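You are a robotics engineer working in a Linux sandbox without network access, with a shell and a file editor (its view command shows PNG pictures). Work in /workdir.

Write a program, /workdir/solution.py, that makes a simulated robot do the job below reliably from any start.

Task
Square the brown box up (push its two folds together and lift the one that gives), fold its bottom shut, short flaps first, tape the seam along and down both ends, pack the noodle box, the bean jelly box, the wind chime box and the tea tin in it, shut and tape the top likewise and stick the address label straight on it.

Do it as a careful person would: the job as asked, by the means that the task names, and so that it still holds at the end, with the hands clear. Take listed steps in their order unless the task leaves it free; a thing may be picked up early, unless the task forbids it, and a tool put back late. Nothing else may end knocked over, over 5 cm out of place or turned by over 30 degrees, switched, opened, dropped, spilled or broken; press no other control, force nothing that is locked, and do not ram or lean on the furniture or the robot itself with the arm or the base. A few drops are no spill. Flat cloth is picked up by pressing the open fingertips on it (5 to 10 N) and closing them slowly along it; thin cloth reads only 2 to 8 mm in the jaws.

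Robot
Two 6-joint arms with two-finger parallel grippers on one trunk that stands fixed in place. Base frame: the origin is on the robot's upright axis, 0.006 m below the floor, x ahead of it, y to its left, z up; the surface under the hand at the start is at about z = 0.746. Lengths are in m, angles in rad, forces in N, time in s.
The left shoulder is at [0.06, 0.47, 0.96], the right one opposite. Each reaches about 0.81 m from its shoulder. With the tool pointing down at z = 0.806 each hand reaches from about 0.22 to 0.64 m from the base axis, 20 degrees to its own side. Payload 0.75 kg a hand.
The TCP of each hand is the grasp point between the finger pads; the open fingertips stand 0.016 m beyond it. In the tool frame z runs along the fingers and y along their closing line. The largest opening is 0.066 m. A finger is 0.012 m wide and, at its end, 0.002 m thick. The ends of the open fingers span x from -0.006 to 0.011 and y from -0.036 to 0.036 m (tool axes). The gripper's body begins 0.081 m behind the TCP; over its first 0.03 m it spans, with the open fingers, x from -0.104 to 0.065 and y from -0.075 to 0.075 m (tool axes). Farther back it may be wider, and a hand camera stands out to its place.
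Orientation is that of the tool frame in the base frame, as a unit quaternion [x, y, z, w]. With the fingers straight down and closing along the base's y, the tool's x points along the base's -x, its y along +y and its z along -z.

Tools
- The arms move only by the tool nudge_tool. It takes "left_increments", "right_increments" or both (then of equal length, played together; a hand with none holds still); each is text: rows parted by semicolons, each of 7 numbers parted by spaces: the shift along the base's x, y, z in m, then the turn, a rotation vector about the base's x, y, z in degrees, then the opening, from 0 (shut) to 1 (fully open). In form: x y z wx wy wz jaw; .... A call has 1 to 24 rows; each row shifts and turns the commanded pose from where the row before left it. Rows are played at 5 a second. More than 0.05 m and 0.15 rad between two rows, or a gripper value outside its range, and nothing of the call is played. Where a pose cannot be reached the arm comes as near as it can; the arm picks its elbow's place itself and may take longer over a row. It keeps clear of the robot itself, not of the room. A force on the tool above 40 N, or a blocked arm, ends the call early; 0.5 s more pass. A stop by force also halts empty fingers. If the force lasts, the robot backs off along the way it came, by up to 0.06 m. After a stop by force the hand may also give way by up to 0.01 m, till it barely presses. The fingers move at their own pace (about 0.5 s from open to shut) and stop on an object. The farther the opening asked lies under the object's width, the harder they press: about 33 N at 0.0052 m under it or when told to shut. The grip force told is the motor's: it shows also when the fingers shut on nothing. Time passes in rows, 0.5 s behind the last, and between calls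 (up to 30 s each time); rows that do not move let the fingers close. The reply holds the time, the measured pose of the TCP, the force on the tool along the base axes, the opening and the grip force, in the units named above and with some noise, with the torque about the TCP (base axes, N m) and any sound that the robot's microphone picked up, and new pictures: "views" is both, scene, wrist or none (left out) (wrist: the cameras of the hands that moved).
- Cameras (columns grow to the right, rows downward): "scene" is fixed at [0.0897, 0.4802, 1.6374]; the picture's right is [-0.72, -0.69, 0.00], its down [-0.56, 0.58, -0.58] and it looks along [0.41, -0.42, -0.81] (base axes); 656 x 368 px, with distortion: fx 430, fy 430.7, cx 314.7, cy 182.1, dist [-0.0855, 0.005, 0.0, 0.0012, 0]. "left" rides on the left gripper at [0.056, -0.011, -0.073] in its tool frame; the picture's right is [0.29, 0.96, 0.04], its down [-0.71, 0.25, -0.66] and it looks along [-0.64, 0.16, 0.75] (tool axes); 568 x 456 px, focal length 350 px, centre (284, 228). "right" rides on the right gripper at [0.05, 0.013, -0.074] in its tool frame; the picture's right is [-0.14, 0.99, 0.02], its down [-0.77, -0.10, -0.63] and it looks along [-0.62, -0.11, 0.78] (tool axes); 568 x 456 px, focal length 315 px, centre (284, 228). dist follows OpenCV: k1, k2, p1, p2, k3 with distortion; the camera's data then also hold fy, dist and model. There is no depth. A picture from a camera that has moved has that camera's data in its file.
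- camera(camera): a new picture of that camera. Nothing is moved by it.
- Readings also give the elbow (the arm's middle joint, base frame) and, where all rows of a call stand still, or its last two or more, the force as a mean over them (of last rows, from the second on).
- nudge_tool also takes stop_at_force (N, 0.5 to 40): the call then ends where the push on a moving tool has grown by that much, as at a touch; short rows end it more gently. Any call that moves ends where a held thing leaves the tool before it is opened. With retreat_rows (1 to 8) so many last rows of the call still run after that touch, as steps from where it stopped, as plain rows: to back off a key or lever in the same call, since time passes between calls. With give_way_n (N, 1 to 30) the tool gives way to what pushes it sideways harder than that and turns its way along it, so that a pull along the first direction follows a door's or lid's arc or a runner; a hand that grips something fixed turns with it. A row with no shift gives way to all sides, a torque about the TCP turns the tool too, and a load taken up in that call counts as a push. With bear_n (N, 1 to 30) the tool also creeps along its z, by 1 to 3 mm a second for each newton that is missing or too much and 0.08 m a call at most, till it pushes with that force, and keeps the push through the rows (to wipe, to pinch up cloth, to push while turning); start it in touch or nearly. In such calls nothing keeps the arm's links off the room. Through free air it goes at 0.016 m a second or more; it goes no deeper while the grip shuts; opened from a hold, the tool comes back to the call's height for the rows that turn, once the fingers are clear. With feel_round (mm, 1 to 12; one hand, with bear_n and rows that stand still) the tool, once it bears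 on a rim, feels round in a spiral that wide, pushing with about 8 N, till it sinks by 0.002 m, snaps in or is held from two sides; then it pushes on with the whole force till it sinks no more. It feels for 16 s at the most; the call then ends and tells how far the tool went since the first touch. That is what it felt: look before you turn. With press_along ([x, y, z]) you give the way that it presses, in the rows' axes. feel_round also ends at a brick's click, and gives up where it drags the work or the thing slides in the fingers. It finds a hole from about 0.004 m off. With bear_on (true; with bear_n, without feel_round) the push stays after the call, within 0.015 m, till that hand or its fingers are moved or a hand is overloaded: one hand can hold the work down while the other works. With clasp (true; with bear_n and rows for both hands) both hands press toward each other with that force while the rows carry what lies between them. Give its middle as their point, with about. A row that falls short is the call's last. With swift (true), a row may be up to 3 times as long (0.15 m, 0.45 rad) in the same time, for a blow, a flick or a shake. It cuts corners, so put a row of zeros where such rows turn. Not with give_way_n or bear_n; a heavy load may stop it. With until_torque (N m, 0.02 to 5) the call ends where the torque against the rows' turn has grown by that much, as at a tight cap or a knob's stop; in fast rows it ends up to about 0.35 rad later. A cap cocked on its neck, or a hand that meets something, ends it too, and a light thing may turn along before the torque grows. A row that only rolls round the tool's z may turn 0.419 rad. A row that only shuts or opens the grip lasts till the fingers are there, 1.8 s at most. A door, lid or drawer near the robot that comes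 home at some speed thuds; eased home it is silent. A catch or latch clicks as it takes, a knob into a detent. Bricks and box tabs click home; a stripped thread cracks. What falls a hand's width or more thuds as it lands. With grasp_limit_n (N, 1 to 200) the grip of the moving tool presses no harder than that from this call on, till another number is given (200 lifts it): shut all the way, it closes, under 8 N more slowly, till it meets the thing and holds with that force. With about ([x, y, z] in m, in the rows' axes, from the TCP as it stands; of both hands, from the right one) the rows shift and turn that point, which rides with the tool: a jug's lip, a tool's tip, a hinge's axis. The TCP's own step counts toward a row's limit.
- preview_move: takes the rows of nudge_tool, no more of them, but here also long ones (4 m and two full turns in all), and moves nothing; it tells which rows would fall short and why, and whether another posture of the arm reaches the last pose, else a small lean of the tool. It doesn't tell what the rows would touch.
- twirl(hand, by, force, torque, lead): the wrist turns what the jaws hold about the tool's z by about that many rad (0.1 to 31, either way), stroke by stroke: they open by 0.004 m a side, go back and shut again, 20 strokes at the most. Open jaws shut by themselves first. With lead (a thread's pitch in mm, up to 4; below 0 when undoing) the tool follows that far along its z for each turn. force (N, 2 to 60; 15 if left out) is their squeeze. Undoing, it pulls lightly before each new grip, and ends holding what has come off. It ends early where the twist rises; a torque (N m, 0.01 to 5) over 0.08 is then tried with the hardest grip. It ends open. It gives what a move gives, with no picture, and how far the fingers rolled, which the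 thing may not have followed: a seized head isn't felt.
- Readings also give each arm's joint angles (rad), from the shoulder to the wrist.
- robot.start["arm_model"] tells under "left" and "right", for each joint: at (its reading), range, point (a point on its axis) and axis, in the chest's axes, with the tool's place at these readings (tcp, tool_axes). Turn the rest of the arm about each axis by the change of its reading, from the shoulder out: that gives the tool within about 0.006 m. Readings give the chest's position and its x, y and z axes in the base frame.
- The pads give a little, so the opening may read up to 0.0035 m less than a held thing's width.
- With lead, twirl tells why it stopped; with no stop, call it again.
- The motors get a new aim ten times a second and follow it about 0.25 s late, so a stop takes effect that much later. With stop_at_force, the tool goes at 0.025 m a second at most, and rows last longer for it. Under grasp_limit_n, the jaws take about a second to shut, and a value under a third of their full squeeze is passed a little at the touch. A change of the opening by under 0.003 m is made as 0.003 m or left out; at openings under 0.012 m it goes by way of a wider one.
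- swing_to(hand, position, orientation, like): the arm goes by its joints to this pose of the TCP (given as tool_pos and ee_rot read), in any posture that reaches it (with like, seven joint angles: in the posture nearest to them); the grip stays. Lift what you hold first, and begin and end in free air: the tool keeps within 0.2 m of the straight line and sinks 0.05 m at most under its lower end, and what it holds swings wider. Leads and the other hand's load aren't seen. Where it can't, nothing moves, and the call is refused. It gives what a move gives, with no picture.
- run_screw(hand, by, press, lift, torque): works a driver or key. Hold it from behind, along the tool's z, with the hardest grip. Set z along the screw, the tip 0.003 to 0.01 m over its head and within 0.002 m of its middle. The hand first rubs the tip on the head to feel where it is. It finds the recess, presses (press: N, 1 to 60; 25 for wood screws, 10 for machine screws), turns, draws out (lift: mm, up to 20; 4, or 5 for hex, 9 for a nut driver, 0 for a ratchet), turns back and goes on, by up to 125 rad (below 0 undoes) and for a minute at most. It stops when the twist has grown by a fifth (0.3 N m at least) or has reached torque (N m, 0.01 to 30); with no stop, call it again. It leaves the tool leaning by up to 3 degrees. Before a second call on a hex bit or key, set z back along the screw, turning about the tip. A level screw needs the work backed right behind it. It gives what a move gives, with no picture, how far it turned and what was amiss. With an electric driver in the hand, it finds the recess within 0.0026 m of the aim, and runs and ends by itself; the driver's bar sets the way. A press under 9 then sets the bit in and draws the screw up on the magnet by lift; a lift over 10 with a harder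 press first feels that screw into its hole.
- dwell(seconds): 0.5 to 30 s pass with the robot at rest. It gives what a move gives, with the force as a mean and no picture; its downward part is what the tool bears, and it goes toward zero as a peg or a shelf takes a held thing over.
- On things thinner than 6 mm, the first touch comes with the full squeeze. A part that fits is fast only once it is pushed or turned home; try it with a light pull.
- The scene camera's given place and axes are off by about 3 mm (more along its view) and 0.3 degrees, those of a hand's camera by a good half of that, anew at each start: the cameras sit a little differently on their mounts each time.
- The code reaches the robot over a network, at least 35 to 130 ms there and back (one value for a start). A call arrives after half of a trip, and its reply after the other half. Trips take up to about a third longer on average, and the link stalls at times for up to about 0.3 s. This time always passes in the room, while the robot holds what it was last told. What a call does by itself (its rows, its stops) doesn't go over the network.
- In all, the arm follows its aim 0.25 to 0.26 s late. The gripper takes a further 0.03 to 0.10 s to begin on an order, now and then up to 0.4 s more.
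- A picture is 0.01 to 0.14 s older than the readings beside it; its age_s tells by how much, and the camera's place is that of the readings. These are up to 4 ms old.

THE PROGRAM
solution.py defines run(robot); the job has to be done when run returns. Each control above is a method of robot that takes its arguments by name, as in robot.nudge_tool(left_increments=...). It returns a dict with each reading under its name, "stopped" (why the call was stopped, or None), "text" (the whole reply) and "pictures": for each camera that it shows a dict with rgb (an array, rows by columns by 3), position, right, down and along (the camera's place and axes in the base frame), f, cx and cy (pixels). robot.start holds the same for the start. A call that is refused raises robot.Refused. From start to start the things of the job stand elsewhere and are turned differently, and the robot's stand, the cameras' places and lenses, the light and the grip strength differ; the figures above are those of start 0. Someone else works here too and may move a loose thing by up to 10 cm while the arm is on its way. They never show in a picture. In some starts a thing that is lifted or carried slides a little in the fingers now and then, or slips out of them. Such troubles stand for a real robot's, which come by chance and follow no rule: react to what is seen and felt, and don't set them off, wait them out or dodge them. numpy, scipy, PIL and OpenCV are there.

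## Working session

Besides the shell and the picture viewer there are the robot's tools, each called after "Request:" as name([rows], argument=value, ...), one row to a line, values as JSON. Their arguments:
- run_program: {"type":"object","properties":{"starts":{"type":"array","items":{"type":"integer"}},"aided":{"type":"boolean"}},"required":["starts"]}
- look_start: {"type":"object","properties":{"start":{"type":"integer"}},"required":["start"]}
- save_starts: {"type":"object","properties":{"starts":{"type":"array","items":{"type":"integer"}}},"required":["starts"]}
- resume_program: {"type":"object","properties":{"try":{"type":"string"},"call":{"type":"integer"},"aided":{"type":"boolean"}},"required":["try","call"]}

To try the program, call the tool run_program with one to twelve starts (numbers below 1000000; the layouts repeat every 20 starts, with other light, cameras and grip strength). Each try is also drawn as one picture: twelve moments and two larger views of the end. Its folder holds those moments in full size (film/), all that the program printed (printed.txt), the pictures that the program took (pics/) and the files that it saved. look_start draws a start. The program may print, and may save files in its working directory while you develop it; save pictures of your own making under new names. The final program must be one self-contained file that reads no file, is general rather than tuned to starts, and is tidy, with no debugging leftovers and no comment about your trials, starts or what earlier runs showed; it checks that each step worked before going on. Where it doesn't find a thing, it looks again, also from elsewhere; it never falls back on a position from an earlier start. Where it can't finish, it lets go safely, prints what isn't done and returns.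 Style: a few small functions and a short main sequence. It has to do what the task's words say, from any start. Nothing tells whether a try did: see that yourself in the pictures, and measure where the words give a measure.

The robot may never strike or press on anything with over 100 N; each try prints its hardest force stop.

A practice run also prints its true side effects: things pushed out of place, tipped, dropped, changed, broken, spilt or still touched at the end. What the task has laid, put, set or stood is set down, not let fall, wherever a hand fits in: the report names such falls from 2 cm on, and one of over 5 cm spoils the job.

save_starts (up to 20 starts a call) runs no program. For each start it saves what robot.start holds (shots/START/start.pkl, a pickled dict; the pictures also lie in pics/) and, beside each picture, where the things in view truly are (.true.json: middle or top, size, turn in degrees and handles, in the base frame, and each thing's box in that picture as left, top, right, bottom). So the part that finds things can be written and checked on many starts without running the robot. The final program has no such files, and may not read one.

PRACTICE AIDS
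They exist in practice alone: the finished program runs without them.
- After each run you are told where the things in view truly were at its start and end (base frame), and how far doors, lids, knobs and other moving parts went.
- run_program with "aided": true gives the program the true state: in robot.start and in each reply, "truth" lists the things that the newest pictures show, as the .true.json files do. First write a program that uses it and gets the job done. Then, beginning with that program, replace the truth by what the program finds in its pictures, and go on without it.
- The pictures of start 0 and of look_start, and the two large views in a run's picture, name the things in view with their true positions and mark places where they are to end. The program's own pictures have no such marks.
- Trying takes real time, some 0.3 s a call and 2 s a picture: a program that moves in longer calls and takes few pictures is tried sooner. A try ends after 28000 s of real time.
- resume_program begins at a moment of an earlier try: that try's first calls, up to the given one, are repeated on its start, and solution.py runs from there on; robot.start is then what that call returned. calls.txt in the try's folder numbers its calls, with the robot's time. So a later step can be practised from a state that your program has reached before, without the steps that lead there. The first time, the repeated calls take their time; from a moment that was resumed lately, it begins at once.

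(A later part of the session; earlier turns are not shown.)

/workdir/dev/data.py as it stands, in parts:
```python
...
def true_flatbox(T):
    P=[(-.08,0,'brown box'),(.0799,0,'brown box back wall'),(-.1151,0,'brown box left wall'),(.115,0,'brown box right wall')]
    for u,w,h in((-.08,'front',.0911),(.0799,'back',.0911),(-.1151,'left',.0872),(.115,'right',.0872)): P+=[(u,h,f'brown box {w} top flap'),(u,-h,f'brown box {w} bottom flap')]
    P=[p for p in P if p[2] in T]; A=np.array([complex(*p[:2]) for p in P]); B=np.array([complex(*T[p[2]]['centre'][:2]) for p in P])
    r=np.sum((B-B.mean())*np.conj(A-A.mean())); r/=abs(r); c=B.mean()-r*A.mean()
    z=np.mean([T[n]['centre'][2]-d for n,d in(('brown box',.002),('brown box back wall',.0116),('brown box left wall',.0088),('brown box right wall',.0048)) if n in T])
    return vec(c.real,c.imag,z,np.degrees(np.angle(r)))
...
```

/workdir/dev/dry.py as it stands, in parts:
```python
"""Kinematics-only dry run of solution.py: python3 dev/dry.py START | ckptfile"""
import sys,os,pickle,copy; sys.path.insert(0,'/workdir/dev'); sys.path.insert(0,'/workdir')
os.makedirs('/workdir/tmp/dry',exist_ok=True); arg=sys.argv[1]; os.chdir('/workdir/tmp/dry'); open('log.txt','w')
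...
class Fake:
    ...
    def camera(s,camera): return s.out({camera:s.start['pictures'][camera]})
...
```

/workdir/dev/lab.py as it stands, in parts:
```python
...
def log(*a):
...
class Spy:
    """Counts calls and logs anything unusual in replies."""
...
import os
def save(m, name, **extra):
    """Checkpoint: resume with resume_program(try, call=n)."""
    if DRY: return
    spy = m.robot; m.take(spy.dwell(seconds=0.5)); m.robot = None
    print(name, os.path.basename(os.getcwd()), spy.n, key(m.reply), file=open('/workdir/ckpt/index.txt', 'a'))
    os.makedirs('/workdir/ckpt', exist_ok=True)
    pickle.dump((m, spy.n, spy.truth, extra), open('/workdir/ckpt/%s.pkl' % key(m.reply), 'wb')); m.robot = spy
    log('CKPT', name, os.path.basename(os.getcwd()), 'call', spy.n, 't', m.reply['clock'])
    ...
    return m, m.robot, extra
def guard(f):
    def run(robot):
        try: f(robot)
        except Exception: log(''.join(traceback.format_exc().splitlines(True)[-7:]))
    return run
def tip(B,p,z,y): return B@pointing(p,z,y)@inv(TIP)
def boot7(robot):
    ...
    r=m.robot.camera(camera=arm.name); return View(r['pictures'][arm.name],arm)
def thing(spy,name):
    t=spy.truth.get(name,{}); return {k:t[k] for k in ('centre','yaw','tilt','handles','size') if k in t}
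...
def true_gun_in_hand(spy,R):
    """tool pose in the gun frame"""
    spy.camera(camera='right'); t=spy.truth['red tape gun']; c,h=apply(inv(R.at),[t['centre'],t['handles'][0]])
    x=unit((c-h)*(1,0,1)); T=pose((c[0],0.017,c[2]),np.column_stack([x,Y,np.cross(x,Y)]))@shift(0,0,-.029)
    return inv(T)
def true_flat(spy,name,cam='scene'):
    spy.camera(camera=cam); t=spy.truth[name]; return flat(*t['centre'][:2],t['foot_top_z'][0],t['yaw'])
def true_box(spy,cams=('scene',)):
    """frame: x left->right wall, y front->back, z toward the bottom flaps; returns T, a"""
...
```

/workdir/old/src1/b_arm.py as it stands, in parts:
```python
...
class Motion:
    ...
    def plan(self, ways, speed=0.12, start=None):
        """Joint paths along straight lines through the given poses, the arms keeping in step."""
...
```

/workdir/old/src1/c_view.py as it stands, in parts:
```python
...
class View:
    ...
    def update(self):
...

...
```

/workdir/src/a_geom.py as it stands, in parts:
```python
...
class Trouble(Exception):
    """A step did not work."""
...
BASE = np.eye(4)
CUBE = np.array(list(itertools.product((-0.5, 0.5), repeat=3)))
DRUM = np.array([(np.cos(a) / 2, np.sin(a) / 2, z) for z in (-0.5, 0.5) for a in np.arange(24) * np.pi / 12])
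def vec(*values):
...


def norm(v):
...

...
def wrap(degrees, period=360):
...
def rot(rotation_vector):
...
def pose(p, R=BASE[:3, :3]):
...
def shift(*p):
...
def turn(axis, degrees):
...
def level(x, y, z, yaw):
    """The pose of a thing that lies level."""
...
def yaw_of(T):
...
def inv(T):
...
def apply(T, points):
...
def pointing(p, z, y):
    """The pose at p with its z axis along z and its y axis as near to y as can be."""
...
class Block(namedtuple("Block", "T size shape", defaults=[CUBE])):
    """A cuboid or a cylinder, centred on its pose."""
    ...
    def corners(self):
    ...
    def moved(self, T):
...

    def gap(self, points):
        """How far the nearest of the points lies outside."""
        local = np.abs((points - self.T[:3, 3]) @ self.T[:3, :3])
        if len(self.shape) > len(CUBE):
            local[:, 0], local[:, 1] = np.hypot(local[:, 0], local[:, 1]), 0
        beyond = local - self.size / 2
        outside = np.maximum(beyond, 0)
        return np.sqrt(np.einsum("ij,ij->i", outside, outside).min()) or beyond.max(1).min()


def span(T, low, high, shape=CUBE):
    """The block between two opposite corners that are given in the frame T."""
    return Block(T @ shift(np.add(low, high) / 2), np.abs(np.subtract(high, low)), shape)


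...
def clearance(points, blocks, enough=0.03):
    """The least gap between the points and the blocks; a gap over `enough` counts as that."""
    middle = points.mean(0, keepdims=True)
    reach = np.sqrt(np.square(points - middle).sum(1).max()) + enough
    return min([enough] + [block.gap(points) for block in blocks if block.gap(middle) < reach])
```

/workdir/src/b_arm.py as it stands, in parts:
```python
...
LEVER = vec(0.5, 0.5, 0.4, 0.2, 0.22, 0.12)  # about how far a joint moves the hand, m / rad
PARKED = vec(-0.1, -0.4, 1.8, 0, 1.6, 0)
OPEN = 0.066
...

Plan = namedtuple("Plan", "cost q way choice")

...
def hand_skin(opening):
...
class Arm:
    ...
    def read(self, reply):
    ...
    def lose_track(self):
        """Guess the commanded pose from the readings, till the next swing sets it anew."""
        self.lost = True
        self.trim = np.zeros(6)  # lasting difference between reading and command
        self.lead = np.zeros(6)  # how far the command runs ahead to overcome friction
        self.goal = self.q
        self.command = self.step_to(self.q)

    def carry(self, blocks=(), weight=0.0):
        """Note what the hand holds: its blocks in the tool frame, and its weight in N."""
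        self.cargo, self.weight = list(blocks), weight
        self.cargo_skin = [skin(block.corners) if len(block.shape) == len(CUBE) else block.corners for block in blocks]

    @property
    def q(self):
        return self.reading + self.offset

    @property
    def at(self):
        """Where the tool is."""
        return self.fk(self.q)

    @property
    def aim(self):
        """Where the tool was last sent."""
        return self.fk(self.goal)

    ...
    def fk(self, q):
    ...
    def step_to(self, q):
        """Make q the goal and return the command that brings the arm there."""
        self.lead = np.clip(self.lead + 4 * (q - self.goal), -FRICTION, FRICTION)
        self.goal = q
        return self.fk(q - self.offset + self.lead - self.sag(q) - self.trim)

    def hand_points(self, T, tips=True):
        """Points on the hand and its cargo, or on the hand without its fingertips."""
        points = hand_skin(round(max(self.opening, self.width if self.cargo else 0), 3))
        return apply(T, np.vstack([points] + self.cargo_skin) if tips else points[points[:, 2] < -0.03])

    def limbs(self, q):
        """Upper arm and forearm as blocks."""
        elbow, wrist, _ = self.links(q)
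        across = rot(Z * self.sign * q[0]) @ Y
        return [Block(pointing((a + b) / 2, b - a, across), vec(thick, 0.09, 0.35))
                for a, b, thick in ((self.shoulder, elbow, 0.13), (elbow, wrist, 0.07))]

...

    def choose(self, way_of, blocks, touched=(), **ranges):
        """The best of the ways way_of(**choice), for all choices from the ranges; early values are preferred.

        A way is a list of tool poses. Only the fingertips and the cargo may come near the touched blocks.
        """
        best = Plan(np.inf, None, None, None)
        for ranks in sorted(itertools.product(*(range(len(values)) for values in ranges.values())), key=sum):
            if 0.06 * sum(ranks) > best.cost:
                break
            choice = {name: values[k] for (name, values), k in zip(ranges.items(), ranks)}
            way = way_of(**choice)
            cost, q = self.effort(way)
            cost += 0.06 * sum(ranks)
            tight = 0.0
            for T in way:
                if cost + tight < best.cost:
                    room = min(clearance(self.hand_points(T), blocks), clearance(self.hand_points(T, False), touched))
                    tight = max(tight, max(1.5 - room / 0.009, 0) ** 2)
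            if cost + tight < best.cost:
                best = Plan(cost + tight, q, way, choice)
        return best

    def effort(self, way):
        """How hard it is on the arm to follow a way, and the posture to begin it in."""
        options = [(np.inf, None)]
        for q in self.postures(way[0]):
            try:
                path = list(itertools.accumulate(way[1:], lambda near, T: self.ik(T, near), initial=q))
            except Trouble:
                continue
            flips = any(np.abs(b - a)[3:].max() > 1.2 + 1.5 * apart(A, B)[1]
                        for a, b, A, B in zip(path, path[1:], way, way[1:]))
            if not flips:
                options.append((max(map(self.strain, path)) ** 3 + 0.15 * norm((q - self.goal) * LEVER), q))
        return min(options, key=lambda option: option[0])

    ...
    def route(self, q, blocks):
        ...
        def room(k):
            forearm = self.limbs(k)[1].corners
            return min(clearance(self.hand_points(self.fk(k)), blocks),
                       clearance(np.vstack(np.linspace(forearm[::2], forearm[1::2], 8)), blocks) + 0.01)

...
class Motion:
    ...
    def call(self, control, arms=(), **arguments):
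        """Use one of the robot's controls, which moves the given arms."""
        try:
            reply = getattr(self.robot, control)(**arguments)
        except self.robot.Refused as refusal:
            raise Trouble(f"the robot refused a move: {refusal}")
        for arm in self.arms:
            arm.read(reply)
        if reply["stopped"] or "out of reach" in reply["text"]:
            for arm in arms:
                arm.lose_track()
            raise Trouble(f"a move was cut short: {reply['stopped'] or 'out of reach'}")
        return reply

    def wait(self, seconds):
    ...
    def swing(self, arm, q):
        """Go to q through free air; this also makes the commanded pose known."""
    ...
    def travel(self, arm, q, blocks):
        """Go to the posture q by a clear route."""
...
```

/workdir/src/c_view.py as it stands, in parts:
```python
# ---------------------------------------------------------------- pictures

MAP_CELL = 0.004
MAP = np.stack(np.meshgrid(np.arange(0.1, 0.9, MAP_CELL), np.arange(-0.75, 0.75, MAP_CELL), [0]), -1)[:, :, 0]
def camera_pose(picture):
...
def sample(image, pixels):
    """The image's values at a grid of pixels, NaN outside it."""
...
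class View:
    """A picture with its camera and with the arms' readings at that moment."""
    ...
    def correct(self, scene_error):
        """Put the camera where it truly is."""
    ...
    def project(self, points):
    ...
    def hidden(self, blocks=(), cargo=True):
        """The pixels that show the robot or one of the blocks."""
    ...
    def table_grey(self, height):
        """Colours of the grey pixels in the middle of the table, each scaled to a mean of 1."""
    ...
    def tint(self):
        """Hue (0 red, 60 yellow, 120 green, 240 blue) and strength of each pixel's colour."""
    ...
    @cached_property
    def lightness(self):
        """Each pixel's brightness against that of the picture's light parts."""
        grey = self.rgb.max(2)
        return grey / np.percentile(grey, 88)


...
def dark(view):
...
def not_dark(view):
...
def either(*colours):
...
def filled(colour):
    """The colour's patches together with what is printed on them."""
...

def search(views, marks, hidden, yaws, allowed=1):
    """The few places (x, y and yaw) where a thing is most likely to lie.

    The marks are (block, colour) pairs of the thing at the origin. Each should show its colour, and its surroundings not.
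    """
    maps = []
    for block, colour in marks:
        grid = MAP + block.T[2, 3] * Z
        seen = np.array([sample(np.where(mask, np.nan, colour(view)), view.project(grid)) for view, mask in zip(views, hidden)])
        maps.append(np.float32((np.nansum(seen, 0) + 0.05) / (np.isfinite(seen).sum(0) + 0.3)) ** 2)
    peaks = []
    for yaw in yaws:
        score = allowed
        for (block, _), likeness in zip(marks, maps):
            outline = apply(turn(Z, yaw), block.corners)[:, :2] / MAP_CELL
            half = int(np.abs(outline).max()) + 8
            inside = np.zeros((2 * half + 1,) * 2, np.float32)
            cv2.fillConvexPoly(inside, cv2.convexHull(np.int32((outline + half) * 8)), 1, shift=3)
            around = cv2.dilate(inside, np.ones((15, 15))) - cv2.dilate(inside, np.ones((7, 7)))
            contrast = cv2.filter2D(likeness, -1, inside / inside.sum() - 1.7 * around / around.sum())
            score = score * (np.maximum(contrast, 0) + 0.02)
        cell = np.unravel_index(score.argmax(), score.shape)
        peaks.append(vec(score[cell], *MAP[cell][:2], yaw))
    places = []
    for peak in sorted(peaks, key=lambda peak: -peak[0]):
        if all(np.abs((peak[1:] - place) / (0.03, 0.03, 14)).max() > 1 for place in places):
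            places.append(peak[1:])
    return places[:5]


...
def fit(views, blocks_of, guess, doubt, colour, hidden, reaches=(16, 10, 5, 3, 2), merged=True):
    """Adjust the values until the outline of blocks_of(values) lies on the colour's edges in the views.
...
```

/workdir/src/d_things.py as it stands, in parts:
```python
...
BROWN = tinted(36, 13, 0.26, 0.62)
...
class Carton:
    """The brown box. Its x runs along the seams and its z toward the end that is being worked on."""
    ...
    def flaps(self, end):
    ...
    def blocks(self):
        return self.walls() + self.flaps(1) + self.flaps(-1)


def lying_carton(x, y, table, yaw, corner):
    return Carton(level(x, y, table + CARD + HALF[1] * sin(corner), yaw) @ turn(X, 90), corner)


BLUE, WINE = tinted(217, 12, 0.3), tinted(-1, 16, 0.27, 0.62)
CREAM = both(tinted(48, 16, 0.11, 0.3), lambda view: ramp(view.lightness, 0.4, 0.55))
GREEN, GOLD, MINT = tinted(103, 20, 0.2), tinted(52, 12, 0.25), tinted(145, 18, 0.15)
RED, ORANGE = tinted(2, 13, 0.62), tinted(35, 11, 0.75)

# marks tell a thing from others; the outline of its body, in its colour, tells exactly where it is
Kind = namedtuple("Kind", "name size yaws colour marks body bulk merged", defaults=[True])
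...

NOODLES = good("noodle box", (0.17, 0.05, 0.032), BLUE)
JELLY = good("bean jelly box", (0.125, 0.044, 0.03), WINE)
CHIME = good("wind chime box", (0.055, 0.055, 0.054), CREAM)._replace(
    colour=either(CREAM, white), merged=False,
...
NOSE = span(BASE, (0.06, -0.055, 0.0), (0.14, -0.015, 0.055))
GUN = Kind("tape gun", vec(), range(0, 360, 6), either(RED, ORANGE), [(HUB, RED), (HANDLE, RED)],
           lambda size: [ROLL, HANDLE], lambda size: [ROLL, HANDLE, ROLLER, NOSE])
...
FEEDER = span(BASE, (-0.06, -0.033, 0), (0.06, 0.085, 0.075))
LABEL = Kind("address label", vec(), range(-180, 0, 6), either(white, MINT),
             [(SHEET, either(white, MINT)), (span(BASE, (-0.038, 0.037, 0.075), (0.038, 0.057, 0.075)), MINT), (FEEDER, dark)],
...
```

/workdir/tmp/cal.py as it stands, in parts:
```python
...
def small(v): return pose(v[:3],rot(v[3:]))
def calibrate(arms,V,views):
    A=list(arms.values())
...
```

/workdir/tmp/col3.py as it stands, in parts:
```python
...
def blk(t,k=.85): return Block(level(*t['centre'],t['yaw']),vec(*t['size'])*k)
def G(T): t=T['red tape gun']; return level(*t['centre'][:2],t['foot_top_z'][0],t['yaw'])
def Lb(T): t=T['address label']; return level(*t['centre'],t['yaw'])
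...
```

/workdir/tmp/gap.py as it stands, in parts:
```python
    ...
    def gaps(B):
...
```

View /workdir/tmp/a.png

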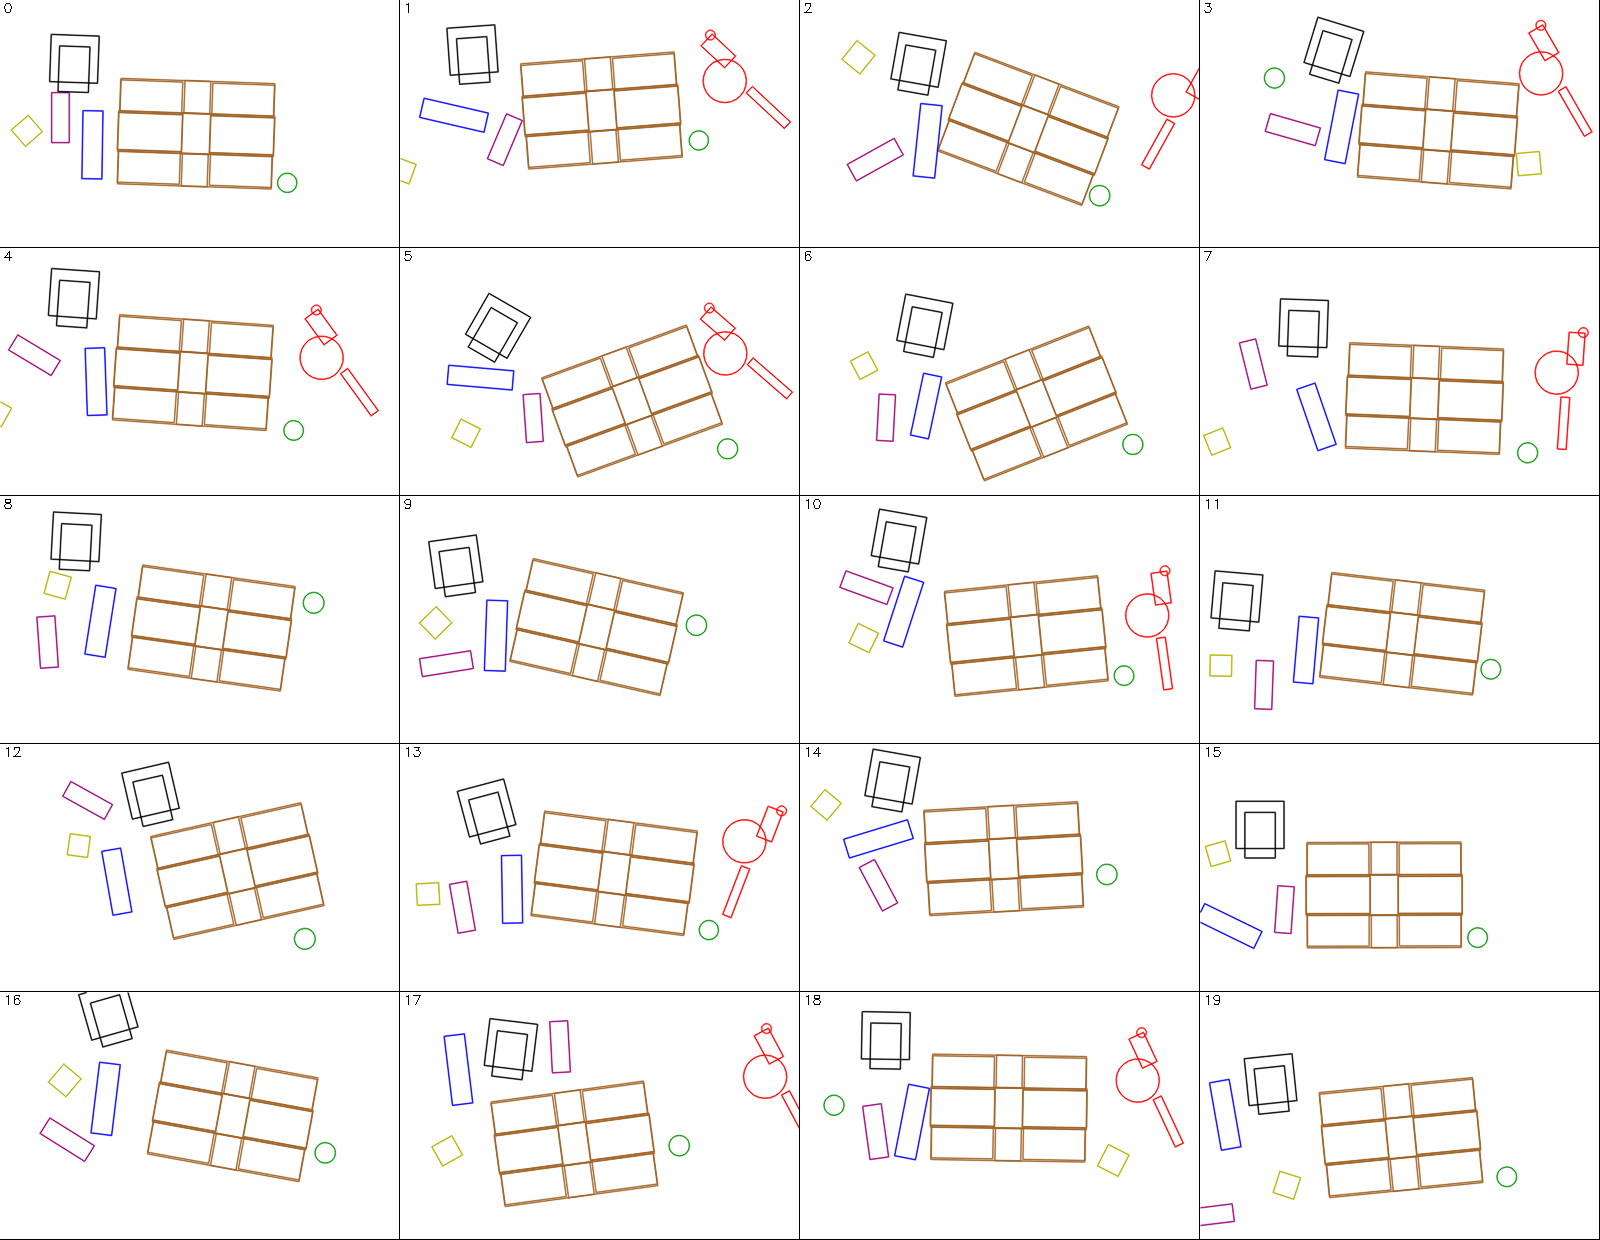

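```bash
cd /workdir
python3 - <<'E'
p='/workdir/src/b_arm.py'; s=open(p).read()
def rep(a,b):
    global s
    assert s.count(a)==1,a
    s=s.replace(a,b)
rep('Plan = namedtuple("Plan", "cost q way choice")','Plan = namedtuple("Plan", "cost q way opening choice")')
rep('''        self.goal = self.q
        self.command''','''        self.wanted = self.reading
        self.command''')
rep('''    @property
    def at(self):''','''    @property
    def goal(self):
        return self.wanted + self.offset

    @property
    def at(self):''')
rep("        self.goal = q\n","        self.wanted = q - self.offset\n")
rep("self.fk(q - self.offset + self.lead","self.fk(self.wanted + self.lead")
a=s.index("    def hand_points"); b=s.index("    def limbs")
s=s[:a]+'''    def hand_points(self, T, opening):
        """Points on the hand and its cargo."""
        return apply(T, np.vstack([hand_skin(round(opening, 3))] + self.cargo_skin))

'''+s[b:]
a=s.index("    def choose"); b=s.index("    def effort")
s=s[:a]+'''    def choose(self, way_of, blocks, touched=(), **ranges):
        """The best of the ways way_of(**choice), for all choices from the ranges; early values are preferred.

        A way is a list of tool poses, and one of the ranges is the opening. Only the ends of the fingers may come
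        near the touched blocks. A cost over 1 tells that the way is too tight or too far off.
        """
        best = Plan(np.inf, None, None, None, None)
        for ranks in sorted(itertools.product(*(range(len(values)) for values in ranges.values())), key=sum):
            if 0.02 * sum(ranks) > best.cost:
                break
            choice = {name: values[k] for (name, values), k in zip(ranges.items(), ranks)}
            way, points = way_of(**choice), hand_skin(round(choice["opening"], 3))
            cost, q = self.effort(way)
            cost += 0.02 * sum(ranks)
            tight = 0.0
            for T in way:
                if cost + tight < best.cost:
                    room = min(clearance(self.hand_points(T, choice["opening"]), blocks),
                               clearance(apply(T, points[points[:, 2] < -0.03]), touched))
                    tight = max(tight, max(1.2 - room / 0.012, 0) ** 2)
            if cost + tight < best.cost:
                best = Plan(cost + tight, q, way, choice["opening"], choice)
        return best

'''+s[b:]
rep("options.append((max(map(self.strain, path)) ** 3 + 0.15 * norm((q - self.goal) * LEVER), q))","options.append((0.7 * max(map(self.strain, path)) ** 3 + 0.08 * norm((q - self.goal) * LEVER), q))")
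rep("clearance(self.hand_points(self.fk(k)), blocks)","clearance(self.hand_points(self.fk(k), max(self.opening, self.width)), blocks)")
rep('''        if reply["stopped"] or "out of reach" in reply["text"]:
            for arm in arms:
                arm.lose_track()
            raise''','''        if reply["stopped"] or "out of reach" in reply["text"] and "grasp_limit_n" not in arguments:
            for arm in arms:
                arm.lose_track()
            raise''')
open(p,'w').write(s)

p='/workdir/src/c_view.py'; s=open(p).read()
rep('''def search(views''','''def from_above(views, colour, hidden, height):
    """How much of the colour each view shows in each cell of the map, taken at that height; NaN where it is not seen."""
    return np.array([sample(np.where(mask, np.nan, colour(view)), view.project(MAP + height * Z))
                     for view, mask in zip(views, hidden)])


def search(views''')
rep('''        grid = MAP + block.T[2, 3] * Z
        seen = np.array([sample(np.where(mask, np.nan, colour(view)), view.project(grid)) for view, mask in zip(views, hidden)])
''','''        seen = from_above(views, colour, hidden, block.T[2, 3])
''')
open(p,'w').write(s)

p='/workdir/src/d_things.py'; s=open(p).read()
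a=s.index("# marks tell")
s=s[:a]+'''
class Kind:
    """A loose thing. Its frame is on the table; the fingers close along its y."""

    size, spins, yaws = vec(), (0, 180), range(0, 180, 5)
    force, weight, merged = 12, 1.0, True

    def __init__(self, name, colour, **traits):
        self.__dict__.update(name=name, colour=colour, **traits)

    def bulk(self, size):
        """The room that it takes up."""
        return [Block(shift(0, 0, size[2] / 2), size, CUBE if len(self.yaws) > 1 else DRUM)]

    def body(self, size):
        """The parts whose outline, in its colour, tells exactly where it is."""
        return self.bulk(size)

    @cached_property
    def marks(self):
        """The parts, with their colours, that tell it from other things."""
        return [(self.bulk(self.size)[0], filled(self.colour))]

    def hold(self, size):
        """Where the fingertips take it."""
        return vec(0, 0, size[2] - 0.02)


class Thing(namedtuple("Thing", "kind T size")):
    def blocks(self):
        return [block.moved(self.T) for block in self.kind.bulk(self.size)]


def patch(width, height, shape=CUBE):
    return Block(shift(0, 0, height), vec(width, width, 0), shape)


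NOODLES = Kind("noodle box", BLUE, size=vec(0.17, 0.05, 0.032))
JELLY = Kind("bean jelly box", WINE, size=vec(0.125, 0.044, 0.03))
CHIME = Kind("wind chime box", either(CREAM, white), size=vec(0.055, 0.055, 0.054), spins=(0, 90, 180, 270),
             yaws=range(0, 90, 5), marks=[(patch(0.054, 0.02), filled(CREAM)), (patch(0.024, 0.054), printed)], merged=False,
             body=lambda size: [Block(shift(0, 0, size[2] / 2), size), Block(shift(0, 0, size[2]), size * (1, 1, 0))])
TIN = Kind("tea tin", either(GREEN, GOLD), size=vec(0.05, 0.05, 0.07), spins=range(0, 360, 30), yaws=(0,),
           marks=[(patch(0.05, 0.015, DRUM), filled(GREEN)), (patch(0.05, 0.066, DRUM), filled(GOLD))])

HANDLE = span(BASE, (-0.153, -0.028, 0.014), (-0.023, -0.006, 0.044))
ROLL = span(BASE, (-0.017, -0.045, 0.005), (0.091, 0.063, 0.054), DRUM)
HUB = span(BASE, (-0.001, -0.029, 0.054), (0.075, 0.047, 0.055), DRUM)
ROLLER = span(BASE, (0.1295, -0.0625, 0.003), (0.1535, -0.0385, 0.055), DRUM)
NOSE = span(BASE, (0.06, -0.055, 0.0), (0.14, -0.015, 0.055))
GUN = Kind("tape gun", either(RED, ORANGE), yaws=range(0, 360, 6), spins=(0,), force=200, weight=4.7,
           marks=[(HUB, RED), (HANDLE, RED)], body=lambda size: [ROLL, HANDLE],
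           bulk=lambda size: [ROLL, ROLLER, NOSE, HANDLE], hold=lambda size: vec(-0.037, -0.017, 0.021))

SHEET = span(BASE, (-0.038, -0.057, 0.075), (0.038, 0.057, 0.0755))
HEADER = span(BASE, (-0.038, 0.037, 0.075), (0.038, 0.057, 0.075))
FEEDER = span(BASE, (-0.06, -0.033, 0), (0.06, 0.085, 0.075))
LABEL = Kind("address label", either(white, MINT), yaws=range(0, 360, 6), body=lambda size: [SHEET],
             marks=[(SHEET, either(white, MINT)), (HEADER, MINT), (FEEDER, filled(dark))], bulk=lambda size: [SHEET, FEEDER])


'''
open(p,'w').write(s)
E
cat > src/e_bench.py <<'E'
# ---------------------------------------------------------------- looking

CEILING = 0.085  # nothing loose stands higher on the table; the hands travel above it
DEPTH = 0.47  # of the part of the table that is worked on
SPOTS = {"left": [(0.43, 0.0), (0.35, 0.3), (0.58, 0.3), (0.42, 0.48)], "right": [(0.43, -0.06), (0.33, -0.33), (0.52, -0.42)]}


def slight(change):
    return pose(change[:3], rot(change[3:]))


class Bench(Motion):
    """The robot with what it knows of the table and of the things on it."""

    def __init__(self, robot):
        super().__init__(robot)
        self.table = shift(0.3, 0, 0.746)  # a pose on its front edge, with x inward
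        self.clutter = np.zeros((0, 3))
        self.box, self.things = None, {}
        self.scene_camera = Block(camera_pose(robot.start["pictures"]["scene"]), vec(0.12, 0.06, 0.06))
        self.scene_error, self.greys = BASE, {}

    def room(self):
        """The robot's platform, the scene camera and the back of the table."""
        return [span(BASE, (-0.4, -0.6, 0), (0.17, 0.6, 0.83)), self.scene_camera,
                span(self.table, (DEPTH + 0.02, -1, 0), (1, 1, 0.3))]

    def top(self, height=0.0):
        return span(self.table, (0, -1, -0.3), (1, 1, height))

    def loose(self, but=None):
        return [block for kind, thing in self.things.items() if kind is not but for block in thing.blocks()]

    def carton(self):
        return self.box.blocks() if self.box else []

    def reach(self, arm, plan):
        """Bring the hand to the first pose of a plan."""
        if plan.cost > 2:
            raise Trouble(f"the {arm.name} hand has no room or no reach")
        arm.opening = arm.opening if arm.cargo else plan.opening
        self.travel(arm, plan.q, self.room() + self.carton() + [self.top(CEILING)])

    def snap(self, arm=None):
        """A picture by a hand's camera or by the scene camera."""
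        name = arm.name if arm else "scene"
        self.wait(0.5)
        view = View(self.robot.camera(camera=name)["pictures"][name], self.arms, arm)
        view.correct(self.scene_error)
        self.greys[name] = (self.greys.get(name, [np.ones((1, 3))]) + [view.table_grey(self.table[2, 3])])[:10]
        view.white = np.median(np.vstack(self.greys[name]), axis=0)
        return view

    def look(self, arm, target, side=0, elevation=55, distance=0.33, roll=0):
        """A picture of a point, taken about so far round from the arm's own direction and so steeply."""
        def way_of(opening, aside, steeper, farther):
            bearing = np.degrees(np.arctan2(*(target - arm.shoulder)[1::-1])) + (side + aside) * arm.sign
            gaze = (turn(Z, bearing) @ turn(Y, elevation + steeper))[:3, 0]
            eye = pointing(target - (distance + farther) * gaze, gaze, np.cross(Z, gaze)) @ turn(Z, roll * arm.sign)
            return [eye @ inv(pointing(arm.camera[:3, 3], (0.005, 0, 0.03) - arm.camera[:3, 3], Y))]

        other = self.other(arm)
        blocks = self.room() + self.carton() + [self.top(CEILING + 0.02)] + other.blocks(other.q)
        self.reach(arm, arm.choose(way_of, blocks, opening=[OPEN], aside=(0, 15, -15, 30, -30), steeper=(0, -8, 8, -16),
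                                   farther=(0, 0.04, 0.08)))
        return self.snap(arm)

    def scan(self):
        """Pictures of the whole table."""
        views = []
        for arm in self.arms:
            views += [self.look(arm, vec(*spot, self.table[2, 3]), 0, 62, 0.43) for spot in SPOTS[arm.name]]
            self.park(arm)
        return views + [self.snap()]

    def park(self, arm):
        self.reach(arm, Plan(0, PARKED, None, OPEN, None))

    def calibrate(self, views):
        """Find the flat box, and learn from pictures of it how far off the joints' readings and the cameras are."""
        flat = span(shift(0, 0, self.table[2, 3]), (-0.195, -0.13, 0), (0.195, 0.13, 0.01))
        x, y, yaw = search(views, [(flat, BROWN)], [view.hidden() for view in views], range(-180, 0, 4))[0]
        close = []
        for arm in self.arms:
            for side, elevation, roll in ((45, 55, -30), (0, 45, -90), (0, 52, 0), (-45, 55, 30), (0, 45, 90)):
                close.append(self.look(arm, vec(x, y, flat.T[2, 3]), side, elevation, 0.36, roll))
            self.park(arm)
        close.append(self.snap())

        def blocks_of(values):
            self.scene_error = slight(values[4:10])
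            for arm, errors in zip(self.arms, values[10:].reshape(2, 12)):
                arm.offset, arm.mount_error = errors[:6], slight(errors[6:])
            for view in close:
                view.correct(self.scene_error)
            return lying_carton(*values[:4], 2).blocks()

        per_arm = [0.025, 0.004, 0.004, 0.05, 0.03, 0.04, 0.0015, 0.0015, 0.0025, 0.003, 0.003, 0.003]
        doubt = vec(0.02, 0.02, 0.012, 5, 0.003, 0.003, 0.005, 0.005, 0.005, 0.005, *per_arm * 2)
        result = fit(close, blocks_of, vec(x, y, self.table[2, 3], yaw, *[0] * 30), doubt, BROWN,
                     [view.hidden() for view in close], (70, 40, 20, 8, 4, 2))
        blocks_of(result.values)
        for view in views:
            view.correct(self.scene_error)
        self.box, self.table = lying_carton(*result.values[:4], 2), shift(self.table[0, 3], 0, result.values[2])
        return result

    def find_edge(self, views):
        """Find the table's front edge, before which the floor shows dark."""
        seen = from_above(views, dark, [view.hidden() for view in views], self.table[2, 3])
        darkness = np.nansum(seen - 0.5, 0) / (np.isfinite(seen).sum(0) + 0.5) * (np.abs(MAP[..., 1]) < 0.42)
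        yaws, depths = np.arange(-15, 16), np.arange(0, 0.5, MAP_CELL)
        before = np.cumsum([np.histogram(MAP @ turn(Z, yaw)[:3, 0], depths, weights=darkness)[0] for yaw in yaws], axis=1)
        i, j = np.unravel_index(before.argmax(), before.shape)
        self.table = turn(Z, yaws[i]) @ shift(depths[j + 1], 0, self.table[2, 3])

    def locate(self, kind, views, near=None):
        """The likeliest place of a thing in the views, and the share of its outline that agrees with it."""
        inward = apply(inv(self.table), MAP)[..., 0]
        allowed = (0 < inward) & (inward < DEPTH)
        if near:
            allowed &= np.linalg.norm(MAP[..., :2] - near.T[:2, 3], axis=2) < 0.15
        marks = [(block.moved(shift(0, 0, self.table[2, 3])), colour) for block, colour in kind.marks]
        places = search(views, marks, [view.hidden() for view in views], kind.yaws, allowed)
        return max((self.refine(Thing(kind, level(x, y, self.table[2, 3], yaw), kind.size), views) for x, y, yaw in places),
                   key=lambda found: found[1])

    def refine(self, thing, views, size_doubt=0.05, reaches=(16, 10, 5, 3, 2)):
        def thing_of(values):
            return Thing(kind, level(*values[:2], thing.T[2, 3], values[2]), values[3:])

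        kind = thing.kind
        result = fit(views, lambda values: [block.moved(thing_of(values).T) for block in kind.body(values[3:])],
                     vec(*thing.T[:2, 3], yaw_of(thing.T), *thing.size), vec(0.015, 0.015, 15, *kind.size * size_doubt),
                     kind.colour, [view.hidden() for view in views], reaches, kind.merged)
        return thing_of(result.values), result.share

    def find(self, kind):
        """Look closely at a thing: where it was, then from other sides, then wherever a scan shows it."""
        for sides in ((-25, 25), (50, 0), (-25, 25), (-50, 0)):
            old = self.things[kind]
            arm = self.nearest_arm(old.T)
            views = [self.look(arm, old.T[:3, 3] + 0.03 * Z, side, 58, 0.3) for side in sides]
            self.things[kind], share = self.locate(kind, views, old)
            if share > 0.62:
                return self.things[kind]
            self.things[kind] = self.locate(kind, self.scan())[0] if sides[0] > 0 else old
        raise Trouble(f"the {kind.name} is not to be found")

    def nearest_arm(self, T):
        return min(self.arms, key=lambda arm: norm(T[:3, 3] - arm.shoulder))

    def find_box(self, corner=0.1, flaps=0.1):
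        """Look at the box, which is about as expected, from both sides. The arguments tell how unsure its angles are."""
        def box_of(values):
            T = shift(*values[:2], 0) @ pose(old.T[:3, 3]) @ turn(Z, values[2]) @ pose(0, old.T[:3, :3])
            return Carton(T, old.corner + values[3], old.upper + values[4:8], old.lower + values[8:]).resting(self.table[2, 3])

        old, views = self.box, []
        for side, elevation in ((0, 45), (25, 35), (-25, 55)):
            views += [self.look(arm, old.T[:3, 3], side, elevation, 0.38) for arm in self.arms if not arm.cargo] + [self.snap()]
            result = fit(views, lambda values: box_of(values).blocks(), np.zeros(12),
                         vec(0.02, 0.02, 8, corner, *[flaps] * 4, *[3] * 4), either(BROWN, ORANGE),
                         [view.hidden(self.loose()) for view in views], (40, 24, 12, 6, 3, 2))
            if result.share > 0.6:
                self.box = box_of(result.values)
                return self.box
        raise Trouble("the box is not as it should be")

    def survey(self):
        """Find the table and everything on it."""
        for arm in self.arms:
            self.swing(arm, PARKED)
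        for _ in range(3):
            views = self.scan()
            if self.calibrate(views).share > 0.7:
                break
        else:
            raise Trouble("the flat box is not to be found")
        self.find_edge(views)
        for kind in (NOODLES, JELLY, CHIME, TIN, GUN, LABEL):
            self.things[kind], share = self.locate(kind, views)
            if share < 0.5:
                self.find(kind)
        bare = from_above(views, lambda view: not_dark(view) * (view.tint[1] < 0.12), [view.hidden() for view in views], self.table[2, 3])
        cells = MAP[np.nan_to_num(bare).max(0) < 0.5] + self.table[2, 3] * Z
        self.clutter = cells[np.min([block.gaps(cells) for block in self.loose() + self.carton()], axis=0) > 0.04]


E
python3 - <<'E'
p='/workdir/src/a_geom.py'; s=open(p).read()
a=s.index("    def gap("); b=s.index("def span")
s=s[:a]+'''    def gaps(self, points):
        """How far outside each of the points lies."""
        local = np.abs((points - self.T[:3, 3]) @ self.T[:3, :3]).T
        if len(self.shape) > len(CUBE):
            local[0], local[1] = np.hypot(local[0], local[1]), 0
        x, y, z = local - self.size[:, None] / 2
        return (np.sqrt(np.maximum(x, 0) ** 2 + np.maximum(y, 0) ** 2 + np.maximum(z, 0) ** 2)
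                + np.minimum(np.maximum(np.maximum(x, y), z), 0))


'''+s[b:]
s=s.replace("[block.gap(points) for block in blocks if block.gap(middle) < reach]","[block.gaps(points).min() for block in blocks if block.gaps(middle) < reach]")
open(p,'w').write(s)
p='/workdir/src/d_things.py'; s=open(p).read()
s=s.replace('''self.flaps(1) + self.flaps(-1)
''','''self.flaps(1) + self.flaps(-1)

    def at(self, T):
        return Carton(T, self.corner, self.upper, self.lower)

    def resting(self, height):
        """The same box, raised or lowered so that it rests on that height."""
        return self.at(shift(0, 0, height - min(block.corners[:, 2].min() for block in self.blocks())) @ self.T)
''')
open(p,'w').write(s)

# dev harness
p='/workdir/dev/lab.py'; s=open(p).read()
a=s.index("def save("); b=s.index("def guard")
s=s[:a]+'''KINDS={k.name:k for k in (NOODLES,JELLY,CHIME,TIN,GUN,LABEL)}
class _P(pickle.Pickler):
    def persistent_id(s,o): return o.name if isinstance(o,Kind) else 'robot' if isinstance(o,Spy) else None
def unpickle(f,spy=None):
    u=pickle.Unpickler(open(f,'rb')); u.persistent_load=lambda n:KINDS.get(n,spy); return u.load()
def dump(o,f): _P(open(f,'wb')).dump(o)
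def save(b, name):
    """Checkpoint: resume with resume_program(try, call=n)."""
    spy = b.robot; r = b.call('dwell',seconds=0.5)
    print(name, os.path.basename(os.getcwd()), spy.n, key(r), file=open('/workdir/ckpt/index.txt', 'a'))
    dump((b, spy.n, spy.truth, name), '/workdir/ckpt/%s.pkl' % key(r))
    log('CKPT', name, os.path.basename(os.getcwd()), spy.n, 't=%.0f'%r['clock'])
def key(r): return '%.1f_%.4f_%.4f_%.4f' % (r['clock'], sum(r['left_tool_pos']), sum(r['right_tool_pos']), sum(r['left_joint angles'])+sum(r['right_joint angles']))
def load(robot):
    k = vec(*map(float, key(robot.start).split('_')))
    f = min(glob.glob('/workdir/ckpt/*.pkl'), key=lambda f: norm((vec(*map(float, os.path.basename(f)[:-4].split('_'))) - k) * (0.0001, 1, 1, .3)))
    spy=Spy(robot); b, spy.n, spy.truth, name = unpickle(f,spy)
    if key(robot.start) != os.path.basename(f)[:-4]: log('loaded', f, key(robot.start))
    for a in b.arms: a.read(robot.start)
    return b, name
'''+s[b:]
a=s.index("def tip(B"); b=s.index("def thing(")
s=s[:a]+s[b:]
s=s.replace("return flat(","return level(")
open(p,'w').write(s)
E
rm -rf ckpt/*; mkdir -p old/exp1; mv dev/exp_* dev/dry.py dev/mot0.py dev/vis0.py dev/base.py old/exp1/
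cat > dev/trace.py <<'E'
"""Wraps the program's functions so that they log against the truth."""
import sys,time; sys.path.insert(0,'/workdir/dev')
import lab; from lab import *
TRUE={'noodle box':('noodle box',90,180),'bean jelly box':('bean jelly box',90,180),'wind chime box':('wind chime box',0,90),'tea tin':('tea tin',0,1e-3),'tape gun':('red tape gun',0,360),'address label':('address label',0,360)}
def wrapm(owner,name):
    def deco(f):
        old=getattr(owner,name); setattr(owner,name,lambda *a,**k:f(old,*a,**k))
    return deco
def off(b,t):
    n,dy,per=TRUE[t.kind.name]; tr=b.robot.truth.get(n)
    return f"{n.split()[-2]} {np.r_[(t.T[:2,3]-tr['centre'][:2])*1e3,wrap(yaw_of(t.T)-tr['yaw']-dy,per)].round().astype(int)}" if tr else n
def short(c): return ' '.join(f"{k[:4]}={v:.3g}" if np.isscalar(v) else '' for k,v in (c or {}).items())
LAST={}
@wrapm(lab,'fit')
def _(old,views,blocks_of,guess,doubt,colour,hidden,*a,**k):
    r=old(views,blocks_of,guess,doubt,colour,hidden,*a,**k); LAST.setdefault('fits',[]).append((r,views,blocks_of(r.values),hidden)); return r
def keep(b,tag):
    F=LAST.pop('fits',[])
    if F: r,views,blocks,hidden=max(F,key=lambda f:f[0].share); dump((r,[strip(v) for v in views],blocks,b),'fit_%03d_%s.pkl'%(b.robot.n,tag))
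    return [int(f[0].share*100) for f in F]
def strip(v):
    w=View.__new__(View); w.__dict__={k:x for k,x in v.__dict__.items() if k not in('rgb','tint','lightness')}; return w
@wrapm(Bench,'locate')
def _(old,b,kind,views,near=None):
    LAST.pop('fits',0); t,s=old(b,kind,views,near); log('  locate',off(b,t),'%.2f'%s,'near' if near else '')
    if near or s<.6: keep(b,kind.name.split()[-2])
    return t,s
@wrapm(Bench,'calibrate')
def _(old,b,views):
    r=old(b,views); from data import true_flatbox
    if b.robot.truth: log('  cal',((r.values[:4]-true_flatbox(b.robot.truth))*(1e3,1e3,1e3,1)).round(1),'%.2f'%r.share)
    dump(([strip(v) for v in views],b,b.robot.truth),'scan.pkl'); keep(b,'cal'); return r
@wrapm(Bench,'find_box')
def _(old,b,*a,**k):
    LAST.pop('fits',0); before=b.box
    try: return old(b,*a,**k)
    finally:
        s=f"  box {keep(b,'box')} moved {((b.box.T-before.T)[:2,3]*1e3).round()} {wrap(yaw_of(b.box.T)-yaw_of(before.T)):.0f} c={b.box.corner:.0f} {b.box.upper.round().astype(int)}"
        if b.robot.truth:
            T,c=true_box(b.robot,('scene','left','right')); s+=f" err {((b.box.T-T)[:3,3]*1e3).round()} {wrap(yaw_of(b.box.T)-yaw_of(T),180):.1f} "+flaps_txt(b.robot.truth)
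        log(s)
def flaps_txt(T):
    g=lambda n:'%.0f'%T[n]['now'] if n in T else '?'
    return 'c='+g('brown box left wall')+''.join(f" {e[0]}["+' '.join(g(f'brown box {w} {e} flap') for w in('right','back','left','front'))+']' for e in('bottom','top'))
@wrapm(Motion,'call')
def _(old,m,control,arms=(),**k):
    try: return old(m,control,arms,**k)
    except Trouble as e: log('  !',m.robot.n,str(e)[:150]); raise
def runner(steps,last=None):
    @guard
    def run(robot):
        if robot.start['clock']<.01:
            spy=Spy(robot); spy.truth={t['name']:t for t in robot.start.get('truth',[])}; b=Bench(spy); todo=list(steps)
        else: b,name=load(robot); todo=list(steps)[list(steps).index(name)+1:]
        for name in todo:
            steps[name](b); save(b,name)
            if name==last: break
    return run
E
mv dev/trace.py dev/tr.py
cat > solution.py <<'E'
import sys; sys.path.insert(0,'/workdir/dev')
from tr import *
run=runner(dict(survey=Bench.survey))
E
cat > logs.sh <<'E'
#!/bin/bash
# logs of the newest run (all starts)
cd /workdir; N=${1:-$(ls runs | tail -1 | cut -c1-3)}; for d in runs/${N}_*; do echo "== $(basename $d)"; cat $d/log.txt; done
E
chmod +x logs.sh; python3 -c "import solution"
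```

```text
(no output)
```

Request:
run_program(starts=[9], aided=true)

```text
start 9: the program ran to its end; ended at 102 s after 62 calls; force stops 0; side effects: none; picture: runs/055_start9/film.png
truly, at the start (base frame, m): brown box middle [0.471, 0.068, 0.745], turned -103.0 degrees; noodle box middle [0.432, 0.241, 0.76], turned -92.0 degrees; brown box inside top [0.428, 0.077, 0.827], turned -103.0 degrees; bean jelly box middle [0.362, 0.365, 0.759], turned -171.0 degrees; wind chime box middle [0.464, 0.392, 0.771], turned -46.0 degrees; tea tin middle [0.458, -0.26, 0.777], turned -97.0 degrees; address label middle [0.591, 0.338, 0.819], turned -82.0 degrees; brown box back bottom flap middle [0.347, -0.068, 0.755], turned to 0.0 degrees (shut 90.0, open 0.0); brown box back wall middle [0.436, -0.088, 0.755], turned to 178.0 degrees (shut 90.0, open 0.0); brown box front bottom flap middle [0.382, 0.088, 0.745], turned to 0.0 degrees (shut 90.0, open 0.0); brown box left bottom flap middle [0.394, 0.121, 0.752], turned to 0.0 degrees (shut 90.0, open 0.0); brown box left wall middle [0.479, 0.102, 0.752], turned to 2.0 degrees (shut 90.0, open 0.0); brown box back top flap middle [0.525, -0.109, 0.755], turned to 0.0 degrees (shut 90.0, open 0.0); brown box front top flap middle [0.56, 0.047, 0.745], turned to 0.0 degrees (shut 90.0, open 0.0); brown box left top flap middle [0.564, 0.082, 0.752], turned to 0.0 degrees (shut 90.0, open 0.0); label feeder middle [0.616, 0.341, 0.781], turned -82.0 degrees
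truly, at the end (base frame, m): noodle box middle [0.432, 0.241, 0.76], turned -92.0 degrees; brown box inside top [0.428, 0.077, 0.827], turned -103.0 degrees; bean jelly box middle [0.362, 0.365, 0.759], turned -171.0 degrees; wind chime box middle [0.464, 0.392, 0.771], turned -46.0 degrees; tea tin middle [0.458, -0.26, 0.777], turned -97.0 degrees; address label middle [0.591, 0.338, 0.819], turned -82.0 degrees; magazine bundle middle [0.505, 0.567, 0.762], turned -78.0 degrees
truly, parts that move: brown box back bottom flap turns from 90 (shut) to 0 (open) degrees: 0 at the start, 0 to 0 on the way, 0 at the end; brown box back wall turns from 90 (shut) to 0 (open) degrees: 178 at the start, 178 to 178 on the way, 178 at the end; brown box front bottom flap turns from 90 (shut) to 0 (open) degrees: 0 at the start, 0 to 0 on the way, 0 at the end; brown box left bottom flap turns from 90 (shut) to 0 (open) degrees: 0 at the start, 0 to 0 on the way, 0 at the end; brown box left wall turns from 90 (shut) to 0 (open) degrees: 2 at the start, 2 to 2 on the way, 2 at the end; brown box back top flap turns from 90 (shut) to 0 (open) degrees: 0 at the start, 0 to 0 on the way, 0 at the end; brown box front top flap turns from 90 (shut) to 0 (open) degrees: 0 at the start, 0 to 0 on the way, 0 at the end; brown box left top flap turns from 90 (shut) to 0 (open) degrees: 0 at the start, 0 to 0 on the way, 0 at the end
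```

```bash
cd /workdir && ./logs.sh
```

```text
== 055_start9
  cal [ 4.3 -0.9  1.4 -0.4] 0.95
  locate noodle [ 4 -3  0] 0.91 
  locate jelly [ 5 -3  0] 0.92 
  locate chime [ 6 -2  0] 0.89 
  locate tea [ 3 -1  0] 0.69 
  locate tape [3 0 0] 0.79 
  locate address [ 4 -5 -1] 0.87 
CKPT survey 055_start9 62 t=102
```

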